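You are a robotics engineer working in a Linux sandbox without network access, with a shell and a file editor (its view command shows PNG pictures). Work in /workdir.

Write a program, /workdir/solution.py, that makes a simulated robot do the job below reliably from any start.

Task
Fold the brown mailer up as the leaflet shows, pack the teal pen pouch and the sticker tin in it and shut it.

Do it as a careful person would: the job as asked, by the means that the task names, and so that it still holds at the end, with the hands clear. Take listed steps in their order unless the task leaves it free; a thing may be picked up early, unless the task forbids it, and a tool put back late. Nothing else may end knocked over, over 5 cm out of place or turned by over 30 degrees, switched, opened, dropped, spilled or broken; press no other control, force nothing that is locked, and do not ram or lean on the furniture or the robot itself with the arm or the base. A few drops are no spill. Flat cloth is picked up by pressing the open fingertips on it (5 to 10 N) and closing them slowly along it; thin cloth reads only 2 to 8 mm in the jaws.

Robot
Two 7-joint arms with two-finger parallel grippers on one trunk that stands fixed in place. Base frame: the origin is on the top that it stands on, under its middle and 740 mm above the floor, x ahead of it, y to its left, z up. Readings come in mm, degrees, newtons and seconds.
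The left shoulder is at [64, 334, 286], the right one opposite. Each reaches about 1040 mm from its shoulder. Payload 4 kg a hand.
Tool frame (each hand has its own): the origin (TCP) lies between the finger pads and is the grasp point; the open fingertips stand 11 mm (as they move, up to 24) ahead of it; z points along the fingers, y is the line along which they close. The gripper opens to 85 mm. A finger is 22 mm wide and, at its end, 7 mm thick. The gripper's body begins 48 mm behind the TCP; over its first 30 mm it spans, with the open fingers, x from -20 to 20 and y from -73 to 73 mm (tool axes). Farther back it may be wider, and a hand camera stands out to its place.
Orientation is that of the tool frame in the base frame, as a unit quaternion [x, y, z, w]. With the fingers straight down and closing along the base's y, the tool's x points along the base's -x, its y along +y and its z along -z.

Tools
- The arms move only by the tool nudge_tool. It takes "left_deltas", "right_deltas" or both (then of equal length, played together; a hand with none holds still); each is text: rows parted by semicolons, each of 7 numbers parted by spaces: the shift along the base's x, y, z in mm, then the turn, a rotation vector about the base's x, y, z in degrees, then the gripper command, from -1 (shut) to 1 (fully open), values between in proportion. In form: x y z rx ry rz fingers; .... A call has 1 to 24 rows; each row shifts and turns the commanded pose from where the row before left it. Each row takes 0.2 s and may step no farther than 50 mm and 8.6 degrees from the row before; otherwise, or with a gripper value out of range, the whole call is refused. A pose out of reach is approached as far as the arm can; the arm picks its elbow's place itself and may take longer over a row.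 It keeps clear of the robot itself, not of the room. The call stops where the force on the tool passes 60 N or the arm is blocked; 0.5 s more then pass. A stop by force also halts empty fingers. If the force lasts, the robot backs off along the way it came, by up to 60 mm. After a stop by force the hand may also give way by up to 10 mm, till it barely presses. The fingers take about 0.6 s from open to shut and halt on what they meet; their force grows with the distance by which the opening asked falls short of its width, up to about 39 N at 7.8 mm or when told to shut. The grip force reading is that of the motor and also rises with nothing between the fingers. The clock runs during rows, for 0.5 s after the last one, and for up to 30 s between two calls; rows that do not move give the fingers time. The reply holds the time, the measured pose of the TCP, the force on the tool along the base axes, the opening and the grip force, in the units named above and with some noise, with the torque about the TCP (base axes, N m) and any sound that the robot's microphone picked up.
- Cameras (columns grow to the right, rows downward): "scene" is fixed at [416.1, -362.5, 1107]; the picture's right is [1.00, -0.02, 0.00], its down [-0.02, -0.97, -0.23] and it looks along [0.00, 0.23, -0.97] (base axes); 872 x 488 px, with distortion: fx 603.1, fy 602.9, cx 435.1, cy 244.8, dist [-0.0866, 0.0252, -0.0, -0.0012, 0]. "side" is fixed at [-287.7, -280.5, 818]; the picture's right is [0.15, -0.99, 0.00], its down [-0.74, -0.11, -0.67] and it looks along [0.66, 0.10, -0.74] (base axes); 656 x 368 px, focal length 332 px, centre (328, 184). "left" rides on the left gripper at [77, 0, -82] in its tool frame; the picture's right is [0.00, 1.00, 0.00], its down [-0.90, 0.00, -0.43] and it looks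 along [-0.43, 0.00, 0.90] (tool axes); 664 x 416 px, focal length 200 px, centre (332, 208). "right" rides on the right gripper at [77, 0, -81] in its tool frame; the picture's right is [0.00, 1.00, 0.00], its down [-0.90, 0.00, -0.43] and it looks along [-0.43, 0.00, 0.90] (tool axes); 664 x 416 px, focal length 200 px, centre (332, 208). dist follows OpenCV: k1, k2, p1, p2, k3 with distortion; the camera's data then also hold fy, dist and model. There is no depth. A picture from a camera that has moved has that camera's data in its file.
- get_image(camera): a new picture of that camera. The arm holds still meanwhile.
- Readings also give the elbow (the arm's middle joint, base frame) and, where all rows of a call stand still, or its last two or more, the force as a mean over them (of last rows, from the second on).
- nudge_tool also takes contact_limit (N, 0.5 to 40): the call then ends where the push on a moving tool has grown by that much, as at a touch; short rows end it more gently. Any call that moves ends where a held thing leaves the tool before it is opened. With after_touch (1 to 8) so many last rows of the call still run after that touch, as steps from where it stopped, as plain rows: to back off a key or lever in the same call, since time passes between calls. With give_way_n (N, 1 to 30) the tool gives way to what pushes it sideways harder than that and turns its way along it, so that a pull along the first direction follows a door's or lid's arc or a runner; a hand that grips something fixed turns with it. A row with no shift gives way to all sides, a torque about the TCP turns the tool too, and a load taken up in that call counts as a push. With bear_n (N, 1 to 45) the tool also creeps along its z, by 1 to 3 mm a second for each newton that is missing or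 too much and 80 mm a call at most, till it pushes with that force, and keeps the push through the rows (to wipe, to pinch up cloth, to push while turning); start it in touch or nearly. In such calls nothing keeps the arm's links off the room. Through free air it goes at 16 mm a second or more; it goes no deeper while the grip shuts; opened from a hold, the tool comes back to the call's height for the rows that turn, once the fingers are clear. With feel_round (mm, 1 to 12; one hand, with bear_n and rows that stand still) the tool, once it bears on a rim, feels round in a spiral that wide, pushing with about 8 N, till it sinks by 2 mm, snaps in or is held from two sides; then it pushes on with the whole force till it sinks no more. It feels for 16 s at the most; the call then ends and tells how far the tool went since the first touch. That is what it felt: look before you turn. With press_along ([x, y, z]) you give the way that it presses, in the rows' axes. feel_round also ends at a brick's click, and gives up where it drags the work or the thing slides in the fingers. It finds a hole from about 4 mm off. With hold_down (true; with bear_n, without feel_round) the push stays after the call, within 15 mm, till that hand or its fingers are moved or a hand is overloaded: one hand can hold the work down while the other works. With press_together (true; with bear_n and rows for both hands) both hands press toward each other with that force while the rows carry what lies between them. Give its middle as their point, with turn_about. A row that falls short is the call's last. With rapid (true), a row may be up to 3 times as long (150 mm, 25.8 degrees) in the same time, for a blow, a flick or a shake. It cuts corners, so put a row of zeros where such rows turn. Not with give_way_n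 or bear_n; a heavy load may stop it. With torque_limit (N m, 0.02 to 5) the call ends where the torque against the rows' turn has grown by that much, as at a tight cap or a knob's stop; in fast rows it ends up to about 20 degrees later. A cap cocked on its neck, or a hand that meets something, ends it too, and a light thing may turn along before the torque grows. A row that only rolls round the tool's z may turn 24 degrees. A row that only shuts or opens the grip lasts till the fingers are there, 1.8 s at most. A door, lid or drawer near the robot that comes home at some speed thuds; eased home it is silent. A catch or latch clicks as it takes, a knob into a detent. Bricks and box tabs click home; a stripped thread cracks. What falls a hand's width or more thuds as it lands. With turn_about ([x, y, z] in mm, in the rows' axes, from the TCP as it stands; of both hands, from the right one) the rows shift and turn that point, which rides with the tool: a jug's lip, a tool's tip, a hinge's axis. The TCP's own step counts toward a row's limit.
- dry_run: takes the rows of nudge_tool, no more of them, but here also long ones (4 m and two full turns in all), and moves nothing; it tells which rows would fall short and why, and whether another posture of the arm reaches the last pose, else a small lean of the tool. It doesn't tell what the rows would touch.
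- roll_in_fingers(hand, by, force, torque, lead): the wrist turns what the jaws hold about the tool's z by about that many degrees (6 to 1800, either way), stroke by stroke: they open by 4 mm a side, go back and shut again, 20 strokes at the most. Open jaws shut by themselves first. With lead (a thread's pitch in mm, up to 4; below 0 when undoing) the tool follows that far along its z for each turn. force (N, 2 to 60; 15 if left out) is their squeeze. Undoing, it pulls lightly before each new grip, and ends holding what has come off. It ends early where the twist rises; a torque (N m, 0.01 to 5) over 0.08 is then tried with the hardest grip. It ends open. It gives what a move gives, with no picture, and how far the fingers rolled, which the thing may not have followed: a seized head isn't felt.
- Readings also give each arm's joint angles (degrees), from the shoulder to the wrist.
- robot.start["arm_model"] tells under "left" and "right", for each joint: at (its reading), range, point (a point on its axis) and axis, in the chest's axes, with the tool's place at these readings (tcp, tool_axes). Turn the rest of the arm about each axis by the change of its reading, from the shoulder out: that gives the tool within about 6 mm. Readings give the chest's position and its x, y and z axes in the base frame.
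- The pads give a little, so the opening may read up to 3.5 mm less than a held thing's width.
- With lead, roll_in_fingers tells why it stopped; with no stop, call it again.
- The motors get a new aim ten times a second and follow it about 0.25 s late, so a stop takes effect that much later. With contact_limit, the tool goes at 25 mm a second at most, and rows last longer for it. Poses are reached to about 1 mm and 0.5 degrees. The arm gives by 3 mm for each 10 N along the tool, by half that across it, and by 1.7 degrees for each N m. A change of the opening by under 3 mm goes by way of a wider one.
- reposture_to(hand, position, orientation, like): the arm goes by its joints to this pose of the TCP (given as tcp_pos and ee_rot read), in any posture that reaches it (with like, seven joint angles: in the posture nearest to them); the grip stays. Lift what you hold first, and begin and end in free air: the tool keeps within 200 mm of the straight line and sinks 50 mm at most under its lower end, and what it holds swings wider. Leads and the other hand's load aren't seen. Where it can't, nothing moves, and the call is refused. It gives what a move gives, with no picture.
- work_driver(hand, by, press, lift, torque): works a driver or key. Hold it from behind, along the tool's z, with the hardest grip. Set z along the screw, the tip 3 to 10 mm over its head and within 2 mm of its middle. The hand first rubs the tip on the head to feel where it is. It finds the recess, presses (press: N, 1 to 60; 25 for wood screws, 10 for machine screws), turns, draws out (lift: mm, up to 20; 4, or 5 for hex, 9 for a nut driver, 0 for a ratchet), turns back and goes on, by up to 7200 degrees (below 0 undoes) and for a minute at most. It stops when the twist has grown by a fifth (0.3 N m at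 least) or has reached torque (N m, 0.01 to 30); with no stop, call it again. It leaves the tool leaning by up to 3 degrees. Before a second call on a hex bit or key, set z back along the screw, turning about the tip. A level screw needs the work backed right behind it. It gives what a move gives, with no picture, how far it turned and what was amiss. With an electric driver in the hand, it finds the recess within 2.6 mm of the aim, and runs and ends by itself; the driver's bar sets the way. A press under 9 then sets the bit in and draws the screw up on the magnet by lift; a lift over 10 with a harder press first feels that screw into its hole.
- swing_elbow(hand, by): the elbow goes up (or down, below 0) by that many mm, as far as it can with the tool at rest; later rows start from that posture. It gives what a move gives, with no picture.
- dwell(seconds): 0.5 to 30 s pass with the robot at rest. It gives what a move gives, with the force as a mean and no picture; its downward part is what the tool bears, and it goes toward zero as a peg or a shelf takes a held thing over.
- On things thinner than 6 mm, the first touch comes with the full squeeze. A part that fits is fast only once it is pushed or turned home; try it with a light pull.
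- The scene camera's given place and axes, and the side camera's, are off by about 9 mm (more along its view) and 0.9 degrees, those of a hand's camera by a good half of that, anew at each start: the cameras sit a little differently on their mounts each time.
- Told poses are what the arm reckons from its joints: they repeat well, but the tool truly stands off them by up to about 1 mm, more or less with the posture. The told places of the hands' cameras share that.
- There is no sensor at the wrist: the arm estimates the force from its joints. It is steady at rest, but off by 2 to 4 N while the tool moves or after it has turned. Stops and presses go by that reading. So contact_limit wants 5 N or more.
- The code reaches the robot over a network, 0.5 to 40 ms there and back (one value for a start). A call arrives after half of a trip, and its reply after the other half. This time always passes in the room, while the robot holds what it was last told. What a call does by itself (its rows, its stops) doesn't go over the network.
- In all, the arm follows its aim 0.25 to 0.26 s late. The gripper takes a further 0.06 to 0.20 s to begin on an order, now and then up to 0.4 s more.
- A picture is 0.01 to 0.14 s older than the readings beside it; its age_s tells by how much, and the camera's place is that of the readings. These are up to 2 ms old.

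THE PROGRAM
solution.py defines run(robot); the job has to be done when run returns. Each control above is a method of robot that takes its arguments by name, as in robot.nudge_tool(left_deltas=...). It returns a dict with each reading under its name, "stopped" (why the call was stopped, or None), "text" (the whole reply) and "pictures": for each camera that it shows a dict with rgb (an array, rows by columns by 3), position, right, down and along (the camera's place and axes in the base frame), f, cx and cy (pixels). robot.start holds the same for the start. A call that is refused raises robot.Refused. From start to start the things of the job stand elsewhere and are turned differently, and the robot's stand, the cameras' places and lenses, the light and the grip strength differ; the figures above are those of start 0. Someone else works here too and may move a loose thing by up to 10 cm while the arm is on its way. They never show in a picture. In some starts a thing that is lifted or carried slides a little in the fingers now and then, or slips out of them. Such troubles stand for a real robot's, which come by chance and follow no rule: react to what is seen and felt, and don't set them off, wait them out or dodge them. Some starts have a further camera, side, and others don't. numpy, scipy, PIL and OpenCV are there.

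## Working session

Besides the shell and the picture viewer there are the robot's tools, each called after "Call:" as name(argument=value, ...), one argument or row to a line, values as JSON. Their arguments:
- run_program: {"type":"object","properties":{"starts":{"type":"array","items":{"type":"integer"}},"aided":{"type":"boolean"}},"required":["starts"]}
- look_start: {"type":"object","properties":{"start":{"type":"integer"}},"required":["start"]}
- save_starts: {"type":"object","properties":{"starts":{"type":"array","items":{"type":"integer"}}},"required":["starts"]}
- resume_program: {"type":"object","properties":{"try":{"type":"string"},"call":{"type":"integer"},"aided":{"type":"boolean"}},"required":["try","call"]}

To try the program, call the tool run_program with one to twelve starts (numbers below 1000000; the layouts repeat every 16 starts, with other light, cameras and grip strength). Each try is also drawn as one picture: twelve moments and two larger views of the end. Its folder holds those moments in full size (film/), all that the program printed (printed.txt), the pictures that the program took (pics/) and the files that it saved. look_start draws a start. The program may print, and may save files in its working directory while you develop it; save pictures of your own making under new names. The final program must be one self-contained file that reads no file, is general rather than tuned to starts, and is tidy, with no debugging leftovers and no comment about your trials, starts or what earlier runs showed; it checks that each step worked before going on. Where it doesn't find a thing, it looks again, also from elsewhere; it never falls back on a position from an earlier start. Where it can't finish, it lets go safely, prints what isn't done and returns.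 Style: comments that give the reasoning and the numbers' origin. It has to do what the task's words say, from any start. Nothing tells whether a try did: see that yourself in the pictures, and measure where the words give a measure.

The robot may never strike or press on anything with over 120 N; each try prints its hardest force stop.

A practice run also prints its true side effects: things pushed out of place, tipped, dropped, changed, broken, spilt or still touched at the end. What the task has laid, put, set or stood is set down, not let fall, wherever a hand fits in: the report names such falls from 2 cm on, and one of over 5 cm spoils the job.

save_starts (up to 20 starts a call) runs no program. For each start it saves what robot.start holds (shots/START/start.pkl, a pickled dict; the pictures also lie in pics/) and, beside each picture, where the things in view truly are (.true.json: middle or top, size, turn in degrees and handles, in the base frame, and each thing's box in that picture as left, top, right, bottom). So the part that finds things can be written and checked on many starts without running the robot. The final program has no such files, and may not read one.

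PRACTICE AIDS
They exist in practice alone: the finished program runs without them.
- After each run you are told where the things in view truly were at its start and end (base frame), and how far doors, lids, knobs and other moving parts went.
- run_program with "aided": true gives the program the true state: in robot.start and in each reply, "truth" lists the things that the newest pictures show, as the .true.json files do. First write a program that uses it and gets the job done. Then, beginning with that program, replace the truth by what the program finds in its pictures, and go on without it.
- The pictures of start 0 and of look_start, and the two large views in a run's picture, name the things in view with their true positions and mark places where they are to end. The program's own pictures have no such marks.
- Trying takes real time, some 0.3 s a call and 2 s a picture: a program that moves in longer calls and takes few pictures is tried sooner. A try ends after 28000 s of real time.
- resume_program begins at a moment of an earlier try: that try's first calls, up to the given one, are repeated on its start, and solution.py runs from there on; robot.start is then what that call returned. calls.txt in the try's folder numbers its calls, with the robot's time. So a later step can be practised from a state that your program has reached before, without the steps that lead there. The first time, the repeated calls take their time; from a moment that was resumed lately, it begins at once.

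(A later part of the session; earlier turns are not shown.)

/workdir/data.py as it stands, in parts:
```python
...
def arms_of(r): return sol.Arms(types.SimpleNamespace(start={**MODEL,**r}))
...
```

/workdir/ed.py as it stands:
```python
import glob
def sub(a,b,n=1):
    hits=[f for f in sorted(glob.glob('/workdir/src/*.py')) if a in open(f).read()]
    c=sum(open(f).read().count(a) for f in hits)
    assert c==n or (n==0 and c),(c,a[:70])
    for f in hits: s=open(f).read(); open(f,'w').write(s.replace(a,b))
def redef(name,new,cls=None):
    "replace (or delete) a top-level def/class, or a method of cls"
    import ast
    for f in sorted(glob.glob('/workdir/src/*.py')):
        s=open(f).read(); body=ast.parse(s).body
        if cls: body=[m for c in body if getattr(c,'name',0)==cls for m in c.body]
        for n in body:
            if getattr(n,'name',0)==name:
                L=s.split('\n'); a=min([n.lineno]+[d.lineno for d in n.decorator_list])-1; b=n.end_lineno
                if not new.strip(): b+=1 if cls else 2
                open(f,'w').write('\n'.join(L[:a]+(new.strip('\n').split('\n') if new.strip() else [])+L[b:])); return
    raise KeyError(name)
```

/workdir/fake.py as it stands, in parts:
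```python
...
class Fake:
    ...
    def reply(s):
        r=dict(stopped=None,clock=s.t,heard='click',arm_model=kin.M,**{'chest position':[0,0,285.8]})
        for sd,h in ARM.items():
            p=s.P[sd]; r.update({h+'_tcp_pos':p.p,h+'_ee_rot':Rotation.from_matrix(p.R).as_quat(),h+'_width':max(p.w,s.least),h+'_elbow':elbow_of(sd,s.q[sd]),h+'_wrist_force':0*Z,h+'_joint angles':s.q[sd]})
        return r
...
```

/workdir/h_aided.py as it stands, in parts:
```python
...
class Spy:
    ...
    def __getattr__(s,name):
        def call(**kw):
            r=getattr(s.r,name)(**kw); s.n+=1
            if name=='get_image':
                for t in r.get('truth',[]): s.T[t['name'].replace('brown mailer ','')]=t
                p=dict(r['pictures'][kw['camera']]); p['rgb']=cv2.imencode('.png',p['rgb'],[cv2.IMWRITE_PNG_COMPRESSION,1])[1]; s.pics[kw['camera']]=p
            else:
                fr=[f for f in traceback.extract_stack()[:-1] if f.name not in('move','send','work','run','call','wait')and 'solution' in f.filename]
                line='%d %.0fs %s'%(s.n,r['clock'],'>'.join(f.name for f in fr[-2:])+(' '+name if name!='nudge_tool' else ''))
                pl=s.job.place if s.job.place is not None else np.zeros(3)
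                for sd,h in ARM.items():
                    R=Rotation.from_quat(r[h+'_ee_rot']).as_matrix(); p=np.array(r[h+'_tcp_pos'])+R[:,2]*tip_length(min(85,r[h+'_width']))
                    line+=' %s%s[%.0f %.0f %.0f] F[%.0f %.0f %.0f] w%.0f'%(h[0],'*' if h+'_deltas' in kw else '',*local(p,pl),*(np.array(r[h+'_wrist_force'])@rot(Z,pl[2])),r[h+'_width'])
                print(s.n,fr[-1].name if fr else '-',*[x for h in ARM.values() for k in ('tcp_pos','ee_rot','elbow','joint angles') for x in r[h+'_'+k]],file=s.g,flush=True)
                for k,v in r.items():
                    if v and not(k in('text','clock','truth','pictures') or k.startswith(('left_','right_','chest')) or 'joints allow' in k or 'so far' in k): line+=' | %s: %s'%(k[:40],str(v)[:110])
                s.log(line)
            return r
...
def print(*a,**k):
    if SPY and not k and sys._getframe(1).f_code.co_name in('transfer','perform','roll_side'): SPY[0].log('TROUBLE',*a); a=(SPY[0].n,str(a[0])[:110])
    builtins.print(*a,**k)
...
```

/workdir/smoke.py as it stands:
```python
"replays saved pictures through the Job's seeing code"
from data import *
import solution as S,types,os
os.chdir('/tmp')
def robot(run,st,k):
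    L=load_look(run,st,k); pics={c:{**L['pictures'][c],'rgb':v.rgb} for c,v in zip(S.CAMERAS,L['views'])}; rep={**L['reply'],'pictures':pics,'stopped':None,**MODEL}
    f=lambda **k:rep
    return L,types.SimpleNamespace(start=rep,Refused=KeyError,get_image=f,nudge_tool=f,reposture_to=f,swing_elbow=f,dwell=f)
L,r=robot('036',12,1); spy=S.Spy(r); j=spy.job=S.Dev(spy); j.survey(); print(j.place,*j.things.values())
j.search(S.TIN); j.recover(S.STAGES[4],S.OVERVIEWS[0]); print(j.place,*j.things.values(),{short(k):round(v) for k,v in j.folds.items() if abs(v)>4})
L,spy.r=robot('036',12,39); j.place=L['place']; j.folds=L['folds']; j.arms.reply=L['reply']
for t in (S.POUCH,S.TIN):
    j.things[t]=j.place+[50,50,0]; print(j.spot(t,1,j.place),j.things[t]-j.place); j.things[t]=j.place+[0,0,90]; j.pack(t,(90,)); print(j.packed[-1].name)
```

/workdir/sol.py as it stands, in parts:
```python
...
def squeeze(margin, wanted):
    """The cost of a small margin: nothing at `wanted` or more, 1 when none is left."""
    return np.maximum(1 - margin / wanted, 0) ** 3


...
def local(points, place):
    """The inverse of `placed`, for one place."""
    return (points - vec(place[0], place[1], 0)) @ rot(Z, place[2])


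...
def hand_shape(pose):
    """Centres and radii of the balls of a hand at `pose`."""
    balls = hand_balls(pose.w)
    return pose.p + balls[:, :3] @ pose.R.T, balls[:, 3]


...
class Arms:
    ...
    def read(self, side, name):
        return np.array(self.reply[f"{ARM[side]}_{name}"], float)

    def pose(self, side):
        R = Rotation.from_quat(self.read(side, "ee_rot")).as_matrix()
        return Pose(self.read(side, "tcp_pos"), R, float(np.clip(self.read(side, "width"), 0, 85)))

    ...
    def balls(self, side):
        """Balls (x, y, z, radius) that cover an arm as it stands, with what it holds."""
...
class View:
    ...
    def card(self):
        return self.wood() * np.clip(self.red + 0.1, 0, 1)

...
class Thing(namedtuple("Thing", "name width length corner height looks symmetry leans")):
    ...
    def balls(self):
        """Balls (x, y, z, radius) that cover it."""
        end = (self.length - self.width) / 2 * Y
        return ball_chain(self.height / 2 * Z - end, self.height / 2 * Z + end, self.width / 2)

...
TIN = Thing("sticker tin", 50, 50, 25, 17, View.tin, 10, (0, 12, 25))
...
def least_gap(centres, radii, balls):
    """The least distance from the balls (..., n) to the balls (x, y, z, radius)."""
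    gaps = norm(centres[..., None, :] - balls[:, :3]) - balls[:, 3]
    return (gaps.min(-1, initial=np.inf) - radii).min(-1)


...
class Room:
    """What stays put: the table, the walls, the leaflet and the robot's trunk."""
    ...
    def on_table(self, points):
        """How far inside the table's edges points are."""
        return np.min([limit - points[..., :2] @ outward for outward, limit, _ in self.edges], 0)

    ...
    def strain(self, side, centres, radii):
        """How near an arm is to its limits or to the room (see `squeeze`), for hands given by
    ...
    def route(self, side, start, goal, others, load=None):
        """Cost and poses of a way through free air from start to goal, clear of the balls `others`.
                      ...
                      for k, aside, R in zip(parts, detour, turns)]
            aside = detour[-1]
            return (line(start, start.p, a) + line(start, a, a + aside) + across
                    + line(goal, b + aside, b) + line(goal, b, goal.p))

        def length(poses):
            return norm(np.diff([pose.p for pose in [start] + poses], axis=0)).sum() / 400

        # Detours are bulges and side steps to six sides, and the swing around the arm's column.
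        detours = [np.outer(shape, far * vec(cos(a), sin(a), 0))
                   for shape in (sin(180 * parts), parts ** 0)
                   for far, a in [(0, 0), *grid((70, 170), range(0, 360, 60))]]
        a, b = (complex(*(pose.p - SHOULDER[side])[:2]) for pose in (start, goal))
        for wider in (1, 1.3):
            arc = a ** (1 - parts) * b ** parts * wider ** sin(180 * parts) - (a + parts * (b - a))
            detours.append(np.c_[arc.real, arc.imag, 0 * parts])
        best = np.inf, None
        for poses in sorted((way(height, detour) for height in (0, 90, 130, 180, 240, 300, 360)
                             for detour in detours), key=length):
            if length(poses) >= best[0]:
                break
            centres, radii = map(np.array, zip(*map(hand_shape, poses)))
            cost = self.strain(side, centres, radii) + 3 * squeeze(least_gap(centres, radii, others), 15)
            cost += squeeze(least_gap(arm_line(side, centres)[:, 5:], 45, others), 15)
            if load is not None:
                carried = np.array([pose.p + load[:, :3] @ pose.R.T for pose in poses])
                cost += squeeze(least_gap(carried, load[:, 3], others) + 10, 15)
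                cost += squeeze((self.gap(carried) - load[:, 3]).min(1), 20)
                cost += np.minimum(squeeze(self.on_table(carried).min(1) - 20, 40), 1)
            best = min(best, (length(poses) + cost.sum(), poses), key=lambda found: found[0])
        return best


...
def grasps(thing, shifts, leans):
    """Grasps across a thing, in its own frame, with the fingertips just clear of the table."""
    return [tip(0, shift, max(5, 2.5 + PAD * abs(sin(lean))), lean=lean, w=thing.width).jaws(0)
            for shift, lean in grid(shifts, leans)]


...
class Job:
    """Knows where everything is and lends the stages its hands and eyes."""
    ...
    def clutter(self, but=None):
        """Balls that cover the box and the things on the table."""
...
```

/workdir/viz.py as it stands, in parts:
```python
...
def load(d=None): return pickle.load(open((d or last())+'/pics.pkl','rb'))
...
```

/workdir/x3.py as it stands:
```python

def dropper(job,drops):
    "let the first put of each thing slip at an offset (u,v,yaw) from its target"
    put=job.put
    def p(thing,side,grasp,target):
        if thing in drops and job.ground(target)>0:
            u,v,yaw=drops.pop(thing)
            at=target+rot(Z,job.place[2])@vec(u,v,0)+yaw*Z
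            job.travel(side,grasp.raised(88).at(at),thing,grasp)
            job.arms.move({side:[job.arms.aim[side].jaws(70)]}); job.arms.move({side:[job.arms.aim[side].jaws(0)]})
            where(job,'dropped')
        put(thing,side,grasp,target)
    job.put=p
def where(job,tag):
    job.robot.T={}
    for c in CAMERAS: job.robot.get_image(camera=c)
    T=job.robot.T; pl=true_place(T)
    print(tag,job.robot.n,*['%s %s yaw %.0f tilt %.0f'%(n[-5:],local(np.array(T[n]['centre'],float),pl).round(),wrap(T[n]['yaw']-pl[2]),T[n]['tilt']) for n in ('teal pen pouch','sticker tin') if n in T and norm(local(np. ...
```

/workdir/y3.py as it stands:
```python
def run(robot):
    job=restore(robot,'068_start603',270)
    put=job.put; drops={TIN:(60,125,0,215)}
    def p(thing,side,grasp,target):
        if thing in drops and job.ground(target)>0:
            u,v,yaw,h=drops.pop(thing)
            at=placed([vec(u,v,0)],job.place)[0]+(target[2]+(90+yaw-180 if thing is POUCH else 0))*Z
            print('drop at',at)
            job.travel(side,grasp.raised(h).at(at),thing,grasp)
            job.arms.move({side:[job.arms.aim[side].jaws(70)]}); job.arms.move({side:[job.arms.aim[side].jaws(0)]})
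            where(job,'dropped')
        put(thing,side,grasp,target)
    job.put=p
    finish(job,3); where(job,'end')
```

View /workdir/v/a.png

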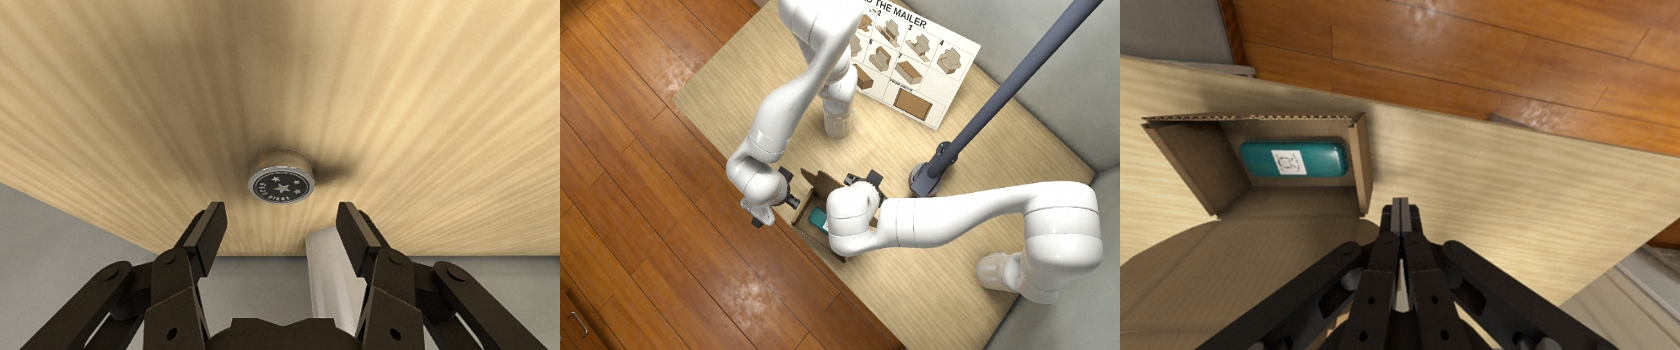

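```bash
cd /workdir && grep -n "def squeeze" -A6 src/10_base.py; cat > t5.py <<'E'
from data import *
from sol import *
n,vs,room_,mounts,things,packed,left=pickle.load(open(sorted(glob.glob('runs/075_start603/state*.pkl'))[1],'rb')); print(n,vs['place'],vs['folds']['lid'],vs['folds']['back'])
room=Room.__new__(Room); vars(room).update(room_)
J={int(l.split()[0]):np.array(l.split()[2:],float) for l in open('runs/075_start603/joints.txt')}
def reply(n):
    r={}
    for h,x in zip(('left','right'),J[n].reshape(2,-1)): r.update({h+'_tcp_pos':x[:3],h+'_ee_rot':x[3:7],h+'_elbow':x[7:10],h+'_joint angles':x[10:],h+'_width':0})
    return r
a=arms_of(reply(344)); goal=arms_of(reply(348)).pose(1)
job=types.SimpleNamespace(folds=vs['folds'],place=vs['place'],things={})
cl=Job.clutter(job); others=np.vstack([cl,a.balls(-1)])
g=grasps(TIN,[0],[25])[0]; load=np.c_[(TIN.balls()[:,:3]-g.p)@g.R,TIN.balls()[:,3]]
c,way=room.route(1,a.aim[1],goal,others,load); print(c)
for p in way:
    ce,ra=hand_shape(p); carried=p.p+load[:,:3]@p.R.T
    print(local(p.p,job.place),'strain %.2f gapbox %.0f gaparm %.0f table %.0f'%(room.strain(1,ce,ra),least_gap(ce,ra,cl),least_gap(ce,ra,a.balls(-1)),room.on_table(carried).min()))
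E
python3 t5.py
```

```text
71:def squeeze(margin, wanted):
72-    """The cost of a small margin: nothing at `wanted` or more, 1 when none is left."""
73-    return np.maximum(1 - margin / wanted, 0) ** 3
74-
75-
76-def grid(*axes):
77-    """Every combination of the axes' values, one per row."""
329 [ 310.5 -143.2   99.8] 0.0 84.0
0.9261418847815805
[ 60.1 117.  241.3] strain 0.00 gapbox 20 gaparm 92 table 216
[ 60.1 117.  241.3] strain 0.00 gapbox 20 gaparm 92 table 216
[ 44.3  57.8 220.3] strain 0.00 gapbox 8 gaparm 85 table 155
[ 30.    7.8 199.4] strain 0.00 gapbox 47 gaparm 53 table 103
[ 18.5 -26.1 178.4] strain 0.00 gapbox 79 gaparm 42 table 68
[ 10.2 -41.6 157.4] strain 0.00 gapbox 69 gaparm 41 table 51
[  4.7 -41.1 136.5] strain 0.00 gapbox 50 gaparm 39 table 50
[  0.7 -31.3 115.5] strain 0.00 gapbox 38 gaparm 39 table 59
[  0.7 -31.3 115.5] strain 0.00 gapbox 38 gaparm 39 table 59
[  0.7 -31.3 115.5] strain 0.00 gapbox 38 gaparm 39 table 59
```

```bash
cd /workdir && cat fk && cat fake.py | head -80 && ./mk h_aided.py && time ./fk "0 1 9" "11 13 14" > /tmp/fk_before.txt 2>&1; tail -40 /tmp/fk_before.txt | cut -c1-250
```

```text
#!/bin/bash
# fk A B : offline planner on two lists of layouts
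(python3 fake.py $1 > /tmp/f1 & python3 fake.py $2 > /tmp/f2; wait; cat /tmp/f1 /tmp/f2 | sed 's/  */ /g; s/\[ /[/g; s/ T [a-z ]* \([0-9.]*\)[^]]*][^]]*]/ T\1/g; s/[+-]1\[[^]]*]>\[[^]]*] //g' | tr -d '\n' | sed 's/==/\n/g' | sed "s/ S [0-9]* \[[^]]*]/ S/g; s/'swing \([a-z_]*\)': (\([0-9]*\).0,)/\1 \2/g; s/s sim, [0-9]*s cpu, [0-9]* swings//"); echo
"kinematic fake robot: checks the logic of the planner offline"
from data import *
from sol import *
import sol,time,sys
def parts(room,sd,pose):
    log=[]; sq=sol.squeeze; sol.squeeze=lambda m,w:(log.append((m,sq(m,w))),sq(m,w))[1]; room.strain(sd,*hand_shape(pose)); sol.squeeze=sq
    return ' '.join('%s%.0f'%(n,m) for n,(m,c) in zip('near far bend straight roll trunk other gap elbow'.split(),log) if c>.2)
import kin
LIM=np.array(kin.M['left']['range'])*.97
def follow(sd,q,pose):
    k=kin.K[ARM[sd]]
    for part in (.25,.33,.5,1,1):
        t,S,P,A=k.fk(q); e=np.r_[(pose.p-t)/300,Rotation.from_matrix(pose.R@S.T).as_rotvec()]; J=np.r_[np.cross(A,t-P).T/300,A.T]
        for _ in range(3):
            n=q+part*np.degrees(J.T@np.linalg.solve(J@J.T+(1e-5 if _==0 else 3e-3)*np.eye(6),e)); out=(n<LIM[:,0])|(n>LIM[:,1]); out[[3,5,6]]=False
            if not out.any(): break
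            J=J*~out
        q=n
    return q
def elbow_of(sd,q): return kin.K[ARM[sd]].fk(q)[2][3]
def swing(sd,q,pose,by):
    k=kin.K[ARM[sd]]; z0=elbow_of(sd,q)[2]
    for _ in range(80):
        t,S,P,A=k.fk(q); n=np.linalg.svd(np.r_[np.cross(A,t-P).T/300,A.T])[2][-1]
        c=max((q+2*n,q-2*n),key=lambda c:elbow_of(sd,c)[2])
        if elbow_of(sd,c)[2]<=P[3][2]+.01 or P[3][2]>z0+by: break
        q=follow(sd,c,pose)
    return q
REC=[]
class Fake:
    Refused=KeyError; least=3
    def swing_elbow(s,hand,by):
        sd=1 if hand=='left' else -1; s.q[sd]=swing(sd,s.q[sd],s.P[sd],by); s.swings+=1; return s.reply()
    def reposture_to(s,hand,position,orientation,like):
        sd=1 if hand=='left' else -1
        if like[1]!=10:
            s.swings+=1; s.t+=1; d=norm(kin.K[hand].fk((s.q[sd]+like)/2)[0]-s.P[sd].p); s.q[sd]=follow(sd,np.array(like),s.P[sd]); import traceback; k='swing '+[f.name for f in traceback.extract_stack()[:-3] if f.name not in('move','mind_elbows')][-1]; s.worst[k]=s.worst.get(k,0)+1; s.worst['dev']=max(s.worst.get('dev',0),round(d,1)); return s.reply()
        s.q[sd]=swing(sd,kin.K[hand].best(hand,s.P[sd].p,s.P[sd].R)[0],s.P[sd],500); print(' REPOSTURE',sd,end=''); return s.reply()
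    def __init__(s):
        s.P={sd:tip(380,sd*260,390,cam=0,w=85) for sd in SIDES}; s.swings=0; s.q={sd:swing(sd,kin.K[h].best(h,s.P[sd].p,s.P[sd].R)[0],s.P[sd],500) for sd,h in ARM.items()}; s.t=0; s.job=None; s.start=s.reply(); s.worst={}; s.why={}
    def reply(s):
        r=dict(stopped=None,clock=s.t,heard='click',arm_model=kin.M,**{'chest position':[0,0,285.8]})
        for sd,h in ARM.items():
            p=s.P[sd]; r.update({h+'_tcp_pos':p.p,h+'_ee_rot':Rotation.from_matrix(p.R).as_quat(),h+'_width':max(p.w,s.least),h+'_elbow':elbow_of(sd,s.q[sd]),h+'_wrist_force':0*Z,h+'_joint angles':s.q[sd]})
        return r
    def dwell(s,seconds): s.t+=seconds; return s.reply()
    def nudge_tool(s,**kw):
        import traceback; who='>'.join([f.name for f in traceback.extract_stack()[:-1] if f.name not in('move','send','work','go','<module>')][-3:])
        rows={sd:[list(map(float,l.split())) for l in kw[h+'_deltas'].split(';')] for sd,h in ARM.items() if h+'_deltas' in kw}
        for rr in zip(*rows.values()):
            for sd,r in zip(rows,rr):
                r=np.array(r); assert norm(r[:3])<=50 and norm(r[3:6])<=8.6; p=s.P[sd]; s.P[sd]=Pose(p.p+r[:3],rot(r[3:6],norm(r[3:6]))@p.R,(r[6]+1)*42.5)
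                s.q[sd]=follow(sd,s.q[sd],s.P[sd]); el=elbow_of(sd,s.q[sd]); g=s.job.room.wall_gap(el); REC.append((sd,who,s.P[sd],el,s.q[sd],g))
                if abs(s.q[sd][[0,2,4]]).max()>150 or abs(s.q[sd][2])>80: s.worst['ROLL '+who]=round(abs(s.q[sd][1])); s.why['ROLL '+who]=(sd,s.q[sd][[0,2,4]].astype(int).tolist())
                m=kin.K[ARM[sd]].margin(s.q[sd])
                if m<min(-4,s.worst.get('LIMIT '+who,0)): s.worst['LIMIT '+who]=round(m); s.why['LIMIT '+who]=(sd,s.q[sd].astype(int).tolist())
                if g<min(100,s.worst.get('WALL '+who,999)): s.worst['WALL '+who]=round(g); s.why['WALL '+who]=(sd,round(s.job.room.wall_gap(upright_elbow(sd,s.P[sd].drawn(HAND).p))))
                st=s.job.room.strain(sd,*hand_shape(s.P[sd]))
                if st>max(.7,s.worst.get('strain '+who,0)): s.worst['strain '+who]=round(st,1); s.why['strain '+who]=(sd,s.P[sd].p.astype(int).tolist(),parts(s.job.room,sd,s.P[sd]))
            a,b=(arm_balls(sd,s.P[sd]) for sd in SIDES); g=least_gap(a[:,:3],a[:,3],b); s.t+=.2
            if g<0: s.worst['gap '+who]=min(round(g),s.worst.get('gap '+who,0))
        s.t+=.5; return s.reply()
class J(Job):
    def survey(s): pass
    def measure(s,unsure=(),guesses=({},),reach=0): s.folds.update(guesses[0])
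    def spot(s,*a): return True
    def look(s): pass
    def listen(s): return 2
    def transfer(s,thing,h):
        print('  T',thing.name[-5:],'%.1f'%h.cost,h.side,'y%.0f lean%.0f'%(h.grasp.p[1],atan2(h.grasp.R[1,2],-h.grasp.R[2,2])),h.source.astype(int),h.target.astype(int),end=''); s.robot.least=thing.width; Job.transfer(s,thing,h); s.robot.least=3
    def best_hold(s,path): hold,path=Job.best_hold(s,path); print('  S',len(s.todo),*['%+d%s>%s'%(k,*[v[1].at(p).p[:2].astype(int) for p in path[[0,-1]]]) for k,v in hold.items() if len(hold)>1],path[-1].astype(int),end=''); return hold,path
R=pickle.load(open('rooms2.pkl','rb'))
for n in map(int,sys.argv[1:]):
    import copy; i=n%16; rng=np.random.default_rng(n); R=pickle.load(open('rooms2.pkl','rb'))
    if n>15: r=R[i][0]; r.edges=[(o,l+rng.uniform(-4,4),w) for o,l,w in r.edges]; r.leaflet=r.leaflet+rng.uniform(-1,1,3)*(8,8,2)
    if n==414: vars(r).update(pickle.load(open('runs/060_start414/state006.pkl','rb'))[2])
    t=time.time(); f=Fake(); j=f.job=J(f); T=truth(i); j.room=R[i][0]; j.arms.wall_gap=j.room.wall_gap; j.place=T['box']; j.things={POUCH:T['pouch'],TIN:T['tin']}; print('==',n,end='')
    try: j.work()
    except Trouble as e: print('TROUBLE',e)
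    pickle.dump(REC,open('/tmp/rec%d.pkl'%n,'wb')); REC.clear()

 0 S S T0.4 T0.1 T0.1 S 558 {travel 27, 'dev': (1.1,)}
 1 T0.2 S S S T0.0 T0.0 601 {travel 53, 'dev': (1.1,), sweep 6, bend_side 2, lock_side 3}
 9 T0.7 S S S S T0.0 T0.0 623 {travel 51, 'dev': (1.1,), go_to 11}
 11 S S S T0.4 T0.1 575 {travel 46, 'dev': (1.1,), sweep 5, bend_side 2, lock_side 3}
 13 T0.3 S S S T0.0 T0.0 596 {travel 56, 'dev': (1.1,), sweep 5, bend_side 2, lock_side 3}
 14 T0.7 S S S S T0.1 T0.0 S 678 {travel 75, 'dev': (1.1,), slide 7, sweep 6, lock_side 3, go_to 16, fold_wings 2}
real	3m20.250s
user	5m8.849s
sys	0m10.826s
```

```bash
cd /workdir && python3 - <<'E'
from ed import *
sub('''        # Detours are bulges and side steps''','''        def clearance(centres, radii):
            """The gap at each pose and on the step to it, which might else leap over thin card."""
            steps = np.linspace(centres, np.vstack([centres[:1], centres[:-1]]), 3, endpoint=False)
            return least_gap(steps, radii, others).min(0)

        # Detours are bulges and side steps''')
sub('3 * squeeze(least_gap(centres, radii, others), 15)','3 * squeeze(clearance(centres, radii), 15)')
sub('squeeze(least_gap(carried, load[:, 3], others) + 10, 15)','squeeze(clearance(carried, load[:, 3]) + 10, 15)')
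s=open('fake.py').read()
s=s.replace("                st=s.job.room.strain","""                if 'go_to' in who:
                    g=least_gap(*hand_shape(s.P[sd]),Job.clutter(types.SimpleNamespace(folds=s.job.folds,place=s.job.place,things={})))
                    if g<min(0,s.worst.get('BOX '+who,0)): s.worst['BOX '+who]=round(g); s.why['BOX '+who]=(sd,s.job.todo[0].name,local(s.P[sd].p,s.job.place).astype(int).tolist())
                st=s.job.room.strain""")
open('fake.py','w').write(s)
E
./mk h_aided.py && python3 t5.py && time ./fk "0 1 9" "11 13 14" 2>&1 | cut -c1-450
```

```text
329 [ 310.5 -143.2   99.8] 0.0 84.0
1.0073447557595905
[ 60.1 117.  270.6] strain 0.00 gapbox 35 gaparm 94 table 216
[ 60.1 117.  300. ] strain 0.00 gapbox 56 gaparm 95 table 216
[ 60.1 117.  300. ] strain 0.00 gapbox 56 gaparm 95 table 216
[ 50.2  92.3 300. ] strain 0.00 gapbox 44 gaparm 88 table 190
[ 40.3  67.6 300. ] strain 0.00 gapbox 42 gaparm 81 table 164
[ 30.4  42.8 300. ] strain 0.00 gapbox 50 gaparm 69 table 138
[ 20.5  18.1 300. ] strain 0.00 gapbox 65 gaparm 53 table 112
[ 10.6  -6.6 300. ] strain 0.00 gapbox 84 gaparm 42 table 85
[  0.7 -31.3 300. ] strain 0.00 gapbox 105 gaparm 36 table 59
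[  0.7 -31.3 300. ] strain 0.00 gapbox 105 gaparm 36 table 59
[  0.7 -31.3 269.2] strain 0.00 gapbox 93 gaparm 37 table 59
[  0.7 -31.3 238.5] strain 0.00 gapbox 90 gaparm 40 table 59
[  0.7 -31.3 207.8] strain 0.00 gapbox 86 gaparm 42 table 59
[  0.7 -31.3 177. ] strain 0.00 gapbox 84 gaparm 29 table 59
[  0.7 -31.3 146.2] strain 0.00 gapbox 63 gaparm 28 table 59
[  0.7 -31.3 115.5] strain 0.00 gapbox 38 gaparm 39 table 59

 0 S S T0.4 T0.1 T0.1 S 559 {travel 28, 'dev': (1.1,)}
 1 T0.2 S S S T0.0 T0.0 601 {travel 53, 'dev': (1.1,), sweep 6, bend_side 2, lock_side 3}
 9 T0.7 S S S S T0.0 T0.0 623 {travel 52, 'dev': (1.1,), go_to 11}
 11 S S S T0.4 T0.1 575 {travel 46, 'dev': (1.1,), sweep 5, bend_side 2, lock_side 3}
 13 T0.3 S S S T0.0 T0.0 596 {travel 56, 'dev': (1.1,), sweep 5, bend_side 2, lock_side 3}
 14 T0.7 S S S S T0.1 T0.0 S 678 {travel 76, 'dev': (1.1,), slide 7, sweep 6, lock_side 3, go_to 15, fold_wings 2}
real	4m18.301s
user	6m38.555s
sys	0m10.667s
```

```bash
cd /workdir && ./mk h_aided.py h_resume.py x3.py y3.py
```

```text
(no output)
```

Call:
resume_program(
  try="068_start603",
  call=270,
  aided=true,
)

```text
start 603: the program ran to its end; ended at 587 s after 106 calls; force stops 0; side effects: none; picture: runs/076_start603/film.png
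truly, at the start (base frame, mm): brown mailer middle [254.0, -154.0, 2.0], turned 115.0 degrees; teal pen pouch middle [228.0, -517.0, 11.0], turned -48.0 degrees; brown mailer inside top [250.0, -155.0, 3.0], turned 115.0 degrees; sticker tin middle [145.0, 171.0, 9.0], turned 133.0 degrees; brown mailer front wall middle [333.0, -117.0, 2.0], turned to 0.0 degrees (shut 90.0, open 0.0); brown mailer right front ear middle [282.0, -8.0, 2.0], turned to -0.0 degrees (shut 90.0, open 0.0); brown mailer left front ear middle [382.0, -226.0, 2.0], turned to -0.0 degrees (shut 90.0, open 0.0); brown mailer left inner wall middle [337.0, -334.0, 2.0], turned to 0.0 degrees (shut 90.0, open 0.0); brown mailer left wall top middle [323.0, -303.0, 2.0], turned to 0.0 degrees (shut 90.0, open 0.0)
truly, at the end (base frame, mm): brown mailer middle [307.0, -143.0, 2.0], turned 100.0 degrees; teal pen pouch middle [303.0, -144.0, 14.0], turned 9.0 degrees; brown mailer inside top [303.0, -143.0, 3.0], turned 100.0 degrees; sticker tin middle [306.0, -144.0, 34.0], turned -68.0 degrees; brown mailer front wall middle [366.0, -133.0, 33.0], turned to 84.2 degrees (shut 90.0, open 0.0); brown mailer lid middle [238.0, -154.0, 119.0], turned to -1.6 degrees (shut 90.0, open 0.0); brown mailer left wall top middle [323.0, -237.0, 65.0], turned to 90.8 degrees (shut 90.0, open 0.0); brown mailer right wall top middle [291.0, -49.0, 65.0], turned to 90.9 degrees (shut 90.0, open 0.0); brown mailer back wall middle [248.0, -153.0, 33.0], turned to 84.1 degrees (shut 90.0, open 0.0); brown mailer left front ear middle [357.0, -231.0, 34.0], turned to 89.4 degrees (shut 90.0, open 0.0); brown mailer left inner wall middle [322.0, -233.0, 33.0], turned to 88.5 degrees (shut 90.0, open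 0.0); brown mailer right front ear middle [326.0, -43.0, 34.0], turned to 89.4 degrees (shut 90.0, open 0.0); brown mailer right inner wall middle [292.0, -53.0, 33.0], turned to 88.5 degrees (shut 90.0, open 0.0); brown mailer left outer wall middle [324.0, -240.0, 33.0], turned to 89.5 degrees (shut 90.0, open 0.0); brown mailer right outer wall middle [291.0, -45.0, 33.0], turned to 89.5 degrees (shut 90.0, open 0.0); brown mailer tuck flap middle [227.0, -156.0, 201.0], turned to -0.0 degrees (shut 90.0, open 0.0)
truly, parts that move: brown mailer front wall turns from 90 (shut) to 0 (open) degrees: 0 at the start, 0 to 89.4 on the way, 84.2 at the end; brown mailer right front ear turns from 90 (shut) to 0 (open) degrees: -0 at the start, -0 to 89.4 on the way, 89.4 at the end; brown mailer left front ear turns from 90 (shut) to 0 (open) degrees: -0 at the start, -0 to 89.5 on the way, 89.4 at the end; brown mailer left inner wall turns from 90 (shut) to 0 (open) degrees: 0 at the start, 0 to 88.5 on the way, 88.5 at the end; brown mailer left wall top turns from 90 (shut) to 0 (open) degrees: 0 at the start, 0 to 93.5 on the way, 90.8 at the end; brown mailer right wall top turns from 90 (shut) to 0 (open) degrees: 92.9 at the start, 90.9 to 92.9 on the way, 90.9 at the end; brown mailer right lid wing turns from 90 (shut) to 0 (open) degrees: 0.1 at the start, 0.1 to 0.1 on the way, 0.1 at the end; brown mailer right outer wall turns from 90 (shut) to 0 (open) degrees: 89.6 at the start, 89.5 to 89.6 on the way, 89.5 at the end
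280 pen pouch: it has been moved
drop at [ 174.  -104.9   99.9]
dropped 340 pouch [-0.  4. 14.] yaw -91 tilt 0
341 sticker tin: it slipped out of the fingers
DONE
end 376 pouch [-0.  5. 14.] yaw -91 tilt 0 r tin [-1.  2. 34.] yaw -168 tilt 180
```

```bash
cd /workdir && cat src/10_base.py | sed -n 1,100p; cat src/60_stages.py
```

```text
"""Fold a roll-end mailer from its flat blank, pack a pouch and a tin, and shut it.

Card springs back, so every crease is overfolded until it stays near its final angle.
The work is cut into stages. Each is a list of hand moves written in the box's own frame;
a planner picks a place on the table where the stage suits the arms and the room, the box
is moved there, and the hand cameras measure the box's place and creases before and after.

Units are mm, degrees, newtons and seconds. Box frame: the origin is under the middle of
the floor panel, u runs along the box, v towards the lid, z up. The box is worked with its
lid towards the robot, so side +1 (+u) belongs to the left arm and side -1 to the right.
"""
import re
from collections import namedtuple
from contextlib import suppress
from functools import partial
from itertools import accumulate

import cv2
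import numpy as np
from scipy import ndimage
from scipy.spatial.transform import Rotation

# ---------------------------------------------------------------------------- geometry

X, Y, Z = np.eye(3)
SIDES = (1, -1)
ARM = {1: "left", -1: "right"}


class Trouble(Exception):
    """A step did not work; the caller may try it again or give up."""


def vec(*values):
    return np.array(values, float)


def sin(degrees):
    return np.sin(np.radians(degrees))


def cos(degrees):
    return np.cos(np.radians(degrees))


def atan2(y, x):
    return np.degrees(np.arctan2(y, x))


def wrap(degrees):
    return (degrees + 180) % 360 - 180


def norm(v):
    return np.sqrt(np.einsum("...i,...i", v, v))


def unit(v):
    return v / np.maximum(norm(v), 1e-9)[..., None]


def rot(axis, degrees):
    return Rotation.from_rotvec(unit(axis) * degrees, degrees=True).as_matrix()


def span(first, last, step):
    """Evenly spaced values after `first` up to `last`, at most `step` apart."""
    return np.linspace(first, last, max(1, int(np.ceil(abs(last - first) / step))) + 1)[1:]


def squeeze(margin, wanted):
    """The cost of a small margin: nothing at `wanted` or more, 1 when none is left."""
    return np.maximum(1 - margin / wanted, 0) ** 3


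def grid(*axes):
    """Every combination of the axes' values, one per row."""
    return np.stack(np.meshgrid(*axes, indexing="ij"), -1).reshape(-1, len(axes)).astype(float)


def placed(points, place):
    """Points (n, 3) of a thing that stands at place = (x, y, yaw), or at each of many places."""
    x, y, yaw = np.moveaxis(np.asarray(place, float), -1, 0)[..., None]
    u, v, z = np.asarray(points, float).T
    c, s = cos(yaw), sin(yaw)
    return np.stack(np.broadcast_arrays(x + c * u - s * v, y + s * u + c * v, z), -1)


def local(points, place):
    """The inverse of `placed`, for one place."""
    return (points - vec(place[0], place[1], 0)) @ rot(Z, place[2])


def tool_axes(z, x):
    """Tool orientation with the fingers along z and the camera on the side of x."""
    z = unit(z)
    x = unit(x - z * (x @ z))
    return np.c_[x, np.cross(z, x), z]


# ---------------------------------------------------------------------------- the stages
#
# A crease keeps about half of the angle that it was folded to, and some 12 degrees more if it
# is held there for half a minute.
# `s` is the side of the hand that leads; most stages can be done mirrored.

SET_TIME = 30


def outward(s):
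    """The camera on the arm's own side, where it is out of the other hand's way."""
    return 90 * s - 90


def lookout(s):
    """From here a hand camera sees the open box."""
    return tip(s * 140, -10, 130, lean=5)


def lift_flap(job, s, panel, finger, length, ramp, angle, curl=0):
    """Lift the flat flap that ends in `panel` to `angle`. finger(out, z, ramp) is a pose counted
    from the flap's crease; a flap with more creases in it shortens by `curl` on the way.

    The side of the shut fingers pushes 6 mm into the flap's edge (10 N) and takes it up by
    friction, leaning back to make a ramp. While card and fingertip both start on the table, that
    hold is precarious. So a first pass only breaks the crease; it leaves the edge some 12 mm up,
    and the second pass gets well under it."""
    low = -5 if job.overhangs(finger(length, 0)) else -1  # beyond the table's edge, card droops

    def sweep(last, under):
        job.move({s: [finger(length + 7, 12), finger(length + 7, low + 0.5)]})
        job.move({s: [finger(length - 6, low)]}, step=3)
        angles = span(0, last, 4)
        radii = length - 6 - (curl + under) * np.minimum(angles / 30, 1)
        job.move({s: [finger(r * cos(a), low + r * sin(a), min(ramp, 1.7 * a))
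                      for a, r in zip(angles, radii)]})

    sweep(min(angle, 42), 0)
    job.move({s: [finger(length + 7, length / 2 + 10)]}, step=10)
    job.measure(guesses=[{}, {panel: 14}])
    sweep(angle, 5)


def fold_front_wall(job, s):
    def finger(out, z, ramp=0):
        return tip(s * 26, -WALL_V - out, z, lean=ramp, point=(-PAD, 0))  # beside the notch

    holder = tip(s * 26, 36, 3, cam=outward(-s), lean=-5)  # in line, so the blank doesn't spin
    job.reach({s: finger(WALL + 7, 90), -s: holder.raised(90)})
    job.press(-s, holder, 12)
    lift_flap(job, s, "front", finger, WALL, ramp=25, angle=60)
    job.move({s: [finger(11, 45, 25)]
              + [finger(50 * cos(a), HALF_CARD + 50 * sin(a), 25) for a in span(78, 153, 8)]}, step=8)
    job.wait(SET_TIME)
    job.move({s: [finger(-7, 55, 25), finger(33, 70, 25)]}, step=15)
    job.move({s: [finger(WALL + 7, 100)], -s: [holder.raised(100)]})
    job.expect({"front": 88, ("front ear", 1): -7, ("front ear", -1): -7})


def fold_back_ear(job, s):
    """Fold a back ear right over while its wall still lies flat; it springs back upright."""
    def finger(out, z, ramp=0):
        return tip(s * (EAR_U + out), 82, z, cam=outward(s), lean=8, tilt=s * ramp, point=(-PAD, 0))

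    holder = tip(-s * 70, 80, 4, cam=outward(-s), lean=10)
    job.reach({s: finger(58, 90), -s: holder.raised(90)})
    job.press(-s, holder, 10)
    lift_flap(job, s, ("back ear", s), finger, EAR_END - EAR_U, ramp=8, angle=60)
    job.move({s: [finger(*spot) for spot in ((0, 40), (-16, 38), (-34, 31), (-51, 22), (-56, 12.5))]},
             step=10)
    job.move({s: [finger(-56, 90)]})
    job.move({s: [finger(30, 100).jaws(85)], -s: [holder.raised(90)]})
    job.expect({("back ear", s): 86})


def fold_front_ears(job, _):
    """Pinch both front ears and turn them in together; their torques cancel."""
    def grip(s, angle):
        return tip(s * (EAR_U + 38 * cos(angle)), 38 * sin(angle) - WALL_V, 35,
                   cam=atan2(-sin(angle), -s * cos(angle)))

    start = {s: job.folds["front ear", s] for s in SIDES}
    job.reach({s: grip(s, start[s]).jaws(60).raised(75) for s in SIDES})
    job.pinch({s: grip(s, start[s]) for s in SIDES}, 60)
    job.move({s: [grip(s, a) for a in np.linspace(start[s], 150, 22)] for s in SIDES})
    job.wait(SET_TIME)
    job.move({s: [grip(s, a) for a in span(150, 90, 7.5)] for s in SIDES})
    job.let_go(SIDES)
    job.expect({("front ear", s): 89 for s in SIDES})


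def raise_back_wall(job, s):
    """Raise the back wall by both ears, in three strokes since a wrist can only lean so far.
    An ear may pivot in a weak grip, so the hands also bear down, with 8 N each: then the box
    cannot slide away. The wall would spring back, so hand s holds it until a side has locked it.
    It stops at 87 degrees: under 84 the ears prop the side up, over 90 the side hits a wing."""
    def grip(side, angle, lean, height, depth):
        return tip(side * EAR_U, WALL_V + height * cos(angle) - depth * sin(angle),
                   HALF_CARD + height * sin(angle) + depth * cos(angle), lean=lean)

    job.reach({side: grip(side, 0, 0, 17, 22).jaws(45).raised(100) for side in SIDES})
    job.pinch({side: grip(side, 0, 0, 17, 22) for side in SIDES}, 45)
    for angle, spot in ((0, (17, 22)), (29, (17, 24)), (58, (24, 27))):
        for side in (-s, s) if angle else ():
            job.let_go([side], 5)
            job.pinch({side: grip(side, angle, 0, *spot)}, 27)
            job.move({side: [grip(side, angle, 0, *spot).raised(-3)]})
        job.move({side: [grip(side, angle + lean, lean, *spot).raised(-min(3, (angle + lean) / 10))
                         for lean in span(0, 29, 5)] for side in SIDES})
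        job.expect({"back": angle + 29, "floor": 0})
    job.move({s: [grip(s, 87, 29, *spot).raised(-5)]})  # 15 N keep the floor down
    job.let_go([-s])
    job.move({-s: [tip(-s * 115, -15, 115, w=27)]})
    roll_side(job, -s)
    job.let_go([s])


def fold_other_side(job, s):
    holder = tip(-s * EAR_U, -5, 30, lean=8)
    job.reach({s: lookout(s), -s: holder.jaws(40).raised(70)})
    job.pinch({-s: holder}, 40)
    job.move({-s: [holder.raised(-4)]})
    roll_side(job, s)
    job.let_go([-s])


def side_states(s):
    """How a side flap can be: half rolled, lying, sprung out again after rolling, or rolled."""
    return [dict(zip(side_creases(s), angles))
            for angles in ((46, 50, 19), (0, 0, 10), (50, 50, 60), (90, 80, 100))]


def bend_side(job, s):
    """Bend a side flap over the ears with shut fingers; an open fingertip would fold under it."""
    def finger(out, z, ramp=0):
        lean = np.clip(z / 8, 0, 10)  # upright on the table, clear of the lid higher up
        return tip(s * (SIDE_U + out), 7 - lean, z, cam=outward(s), lean=lean, tilt=s * ramp,
                   point=(-PAD, 0))

    job.reach({s: finger(139, 100)})
    lift_flap(job, s, ("inner", s), finger, SIDE_END - SIDE_U, ramp=15, angle=30, curl=12)
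    job.move({s: [finger(*spot) for spot in ((72, 78, 22), (40, 97, 28), (0, 102, 25),
                                             (-28, 90, 18), (-44, 66, 8), (-48, 42, 0))]}, step=10)
    job.move({s: [finger(-48, 135), finger(70, 140).jaws(85)]}, step=25)
    job.measure(guesses=side_states(s))


def lock_side(job, s):
    """Take a bent side flap down inside the box and drive its tabs into the floor's slots."""
    def fork(z, w, tilt=0, out=0):
        """Open fingers, the outer one's tip at height z and `out` from the upright wall."""
        return tip(s * (100 + out), -5, z, lean=8, tilt=s * tilt, w=w, point=(0, -s * w / 2))

    def draw(*steps):
        """One call a step, since the fingers may lag behind the arm by half a second."""
        for z, w in steps:
            job.move({s: [fork(z, w)]})

    # The outer finger stands the wall up while the inner one sweeps the flap over and down.
    job.move({s: [fork(125, 46, 15, 110), fork(48, 46, 20, 110)]})
    job.move({s: [fork(50, 46, 35, 58), fork(46, 46, 35)]}, step=10)
    job.move({s: [fork(40, 46, 17), fork(37, 46)]}, step=5.5, turn=3)
    job.listen()
    draw((31, 41), (24, 36), (17, 31))
    # The tabs stand 2 mm proud, so the flap has to rise as they pass over the floor. The fingers
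    # rise with it; else their friction jams it.
    for _ in range(4):
        draw((11, 27), (12.5, 23), (14, 19), (15, 14))
        job.move({s: [fork(14, 10).jaws(0)]})
        if job.pinches(s):
            break
    drawn_up = job.pinches(s)
    job.move({s: [fork(12, 10).jaws(0), fork(12, 10).jaws(8)]})
    job.move({s: [fork(12, 36, out=13)]})
    job.move({s: [fork(78, 36, out=13)]})
    if drawn_up:
        job.press(s, tip(s * 93, -5, 66, lean=8), 14)  # the tabs snap in at a good 20 N
    job.move({s: [tip(s * 93, -5, 140, lean=8)]})
    if job.listen() >= 2:
        job.expect(dict.fromkeys(side_creases(s), 90))
        job.locked.add(s)
    else:
        job.measure(guesses=side_states(s))


def roll_side(job, s):
    for _ in range(6):
        (bend_side if job.folds["outer", s] < 25 else lock_side)(job, s)
        if s in job.locked:
            return
    raise Trouble("the side's tabs do not click home")


def pack_pouch(job, _):
    job.reach({side: lookout(side) for side in SIDES})
    job.pack(POUCH, (90, -90))


def pack_tin(job, _):
    """The tin goes on the pouch, which leaves the way free for the wings and the tuck flap."""
    job.reach({side: lookout(side) for side in SIDES})
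    job.pack(TIN, (0,))


def on_lid(slope, along, inside):
    """v and z of a point `along` the lid from its hinge and `inside` of its plane, when the lid
    has come down by `slope` from upright."""
    return 60 - along * sin(slope) - inside * cos(slope), 64.4 + along * cos(slope) - inside * sin(slope)


# How the lid can be after shutting it: shut, or sprung up again with its flap outside.
LID_STATES = [{"lid": 93, "tuck": 86}, {"lid": 64, "tuck": 50}]


def lid_slope(folds):
    return folds["back"] + folds["lid"] - 90


def crease_tuck(job, s):
    def grip(slope, angle):
        return tip(s * 35, *on_lid(slope, LID + 24 * cos(angle), 24 * sin(angle)), cam=outward(s),
                   lean=slope + angle)

    holder = tip(-s * EAR_U, -20, 30, lean=15)
    job.reach({s: grip(-4, 0).jaws(70).drawn(66), -s: holder.jaws(40).raised(65)})
    job.pinch({-s: holder}, 40)
    job.move({-s: [holder.raised(-4)]})
    job.pinch({s: grip(-4, 0)}, 70)
    # The lid is tipped back meanwhile, which saves the wrist 17 degrees of lean.
    job.move({s: [grip(-4 - 0.2 * a, a) for a in span(0, 85, 5)]
              + [grip(13 - 0.4 * a, a) for a in span(85, 45, 5)]})
    job.let_go([s])
    job.let_go([-s])
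    job.expect({"tuck": 39})


def fold_wings(job, s):
    """Turn both wings in and lower the lid by them until they are inside the box. Then one
    hand takes over and holds the lid low until it stays half shut and traps the wings."""
    def grip(side, angle, slope):
        out = vec(side * cos(angle), -sin(angle), 0)
        R = rot(X, slope) @ tool_axes(-cos(10) * Z - sin(10) * out, out)
        spot = vec(side * (WING_U + 36 * cos(angle)), *on_lid(slope, 72, 36 * sin(angle)))
        return Pose(spot, R, 0).drawn(tip_length(0))

    def finger(slope, above=HALF_CARD):
        return tip(s * 30, *on_lid(slope, 75, -above), cam=outward(s), lean=8, point=(0, -s * 7))

    job.reach({side: grip(side, 10, -2).jaws(70).drawn(60) for side in SIDES})
    job.pinch({side: grip(side, 10, -2) for side in SIDES}, 70)
    job.move({side: [grip(side, a, -2) for a in span(10, 98, 5)]
              + [grip(side, min(98, 103 - slope / 4), slope) for slope in span(-2, 48, 5)]
              for side in SIDES})
    job.let_go([s], 38)
    job.move({s: [tip(s * 150, -70, 190, lean=20), tip(s * 120, 10, 190, cam=outward(s), lean=8),
                  tip(s * 30, 5, 190, cam=outward(s), lean=8), finger(48, 12)]})
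    job.move({s: [finger(49)]}, step=3)
    job.let_go([-s], 38)
    job.move({-s: [tip(-s * 130, -140, 130, lean=40)]})
    job.move({s: [finger(slope) for slope in span(49, 72, 4)]}, step=3)
    job.wait(SET_TIME)
    job.move({s: [finger(slope) for slope in span(72, 36, 6)] + [finger(36).raised(50)]})
    job.expect({"lid": 59, "back": 86, "tuck": 30, ("wing", 1): 88, ("wing", -1): 88})


def shut_lid(job, s):
    """One finger curls the tuck flap in behind the front wall, then the other one of the same
    hand presses the lid down. The second hand stands behind the box as a stop."""
    def curl(slope, angle, radius=33, lean=25):
        spot = on_lid(slope, LID + radius * cos(angle), radius * sin(angle))
        return tip(s * 10, *spot, cam=outward(s), lean=lean, w=42, point=(0, s * 21))

    def push(slope, lean, w):
        return tip(s * 10, *on_lid(slope, 78, -HALF_CARD), cam=outward(s), lean=lean, w=w,
                   point=(0, -s * w / 2))

    def stop(v, z):
        return tip(-s * 15, v, z, cam=90, w=80)

    slope = lid_slope(job.folds)
    job.reach({s: curl(slope - 15, 18, 42), -s: stop(85, 170)})
    job.move({-s: [stop(85, 40)]})
    job.move({-s: [stop(73.5, 40)]}, step=4)
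    # The flap's edge passes over the front wall only while the lid slopes by less than 60 degrees,
    # and comes down behind it only if it is curled by more than 104. Some 10 are lost to give.
    if slope > 60:  # a finger's pad lifts the lid by the flap's edge, and the wings keep it up
        tuck = job.folds["tuck"]
        way = [(slope, -10, 85), (slope, tuck, 75), (slope, tuck, 52), (48, tuck, 52), (48, tuck, 78),
               (40, -10, 80)]
        job.move({s: [curl(*spot, lean=45).drawn(-18) for spot in way] + [curl(38, 18, 42)]}, step=8)
        slope = 52
    job.move({s: [curl(np.interp(a, (40, 90), (slope, 51)), a, np.interp(a, (40, 90), (42, 33)))
                  for a in span(20, 124, 5)]})
    job.move({s: [curl(51 + k, 124, lean=25 + k) for k in span(0, 15, 3)]})
    job.move({s: [push(69 + k, 40 - 5 * k, 42 + 3.3 * k) for k in range(8)]})
    job.move({s: [push(83, 5, 65), push(91, 5, 65)]}, step=3)
    job.move({s: [push(91, 5, 65).raised(90)], -s: [stop(90, 40)]})
    job.move({-s: [stop(90, 150)]})
    job.reach({side: lookout(side) for side in SIDES}, LID_STATES)


def stands(least):
    """The check that a stage's creases have kept at least this angle."""
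    return lambda job, stage: all(job.folds[name] >= least for name in stage.creases)


# `sides` are the hands that may lead; `creases` are measured afresh after the stage.
Stage = namedtuple("Stage", "name work sides creases done")
STAGES = [
    Stage("fold the front wall", fold_front_wall, SIDES, ("front",), stands(80)),
    *(Stage(f"fold the {ARM[s]} back ear", fold_back_ear, (s,), (("back ear", s),), stands(70))
      for s in SIDES),
    Stage("fold the front ears", fold_front_ears, (1,), (("front ear", 1), ("front ear", -1)),
          stands(70)),
    Stage("raise the back wall", raise_back_wall, SIDES, ("back",), lambda job, _: job.locked),
    *(Stage(f"fold the {ARM[s]} side", fold_other_side, (s,), (),
            lambda job, stage: stage.sides[0] in job.locked) for s in SIDES),
    Stage("pack the pen pouch", pack_pouch, (1,), (), lambda job, _: POUCH in job.packed),
    Stage("pack the sticker tin", pack_tin, (1,), (), lambda job, _: TIN in job.packed),
    Stage("crease the tuck flap", crease_tuck, SIDES, ("back", "tuck"), stands(25)),
    Stage("fold the wings in", fold_wings, SIDES, ("lid",), stands(48)),
    Stage("shut the lid", shut_lid, SIDES, ("lid",), lambda job, _: lid_slope(job.folds) > 80),
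]
```

```bash
cd /workdir && ./mk h_aided.py && python3 smoke.py 2>&1 | tail -5 && ./mk && cp solution.py /tmp/final_077.py && tail -12 solution.py && grep -n -E "open\(|pickle|truth|TODO" solution.py
```

```text
[239.2 117.7 115.8] [ 198. -292.   10.] [249. 366.  -3.] {}
False [50. 50.  0.]
pen pouch
False [50. 50.  0.]
sticker tin
            self.perform(self.todo[0])
            self.todo.pop(0)


def run(robot):
    job = Job(robot)
    try:
        job.work()
    except (Trouble, robot.Refused) as trouble:
        print(f"Stopped: {trouble}. Not done: {', '.join(stage.name for stage in job.todo)}.")
        with suppress(robot.Refused):
            job.release()
```

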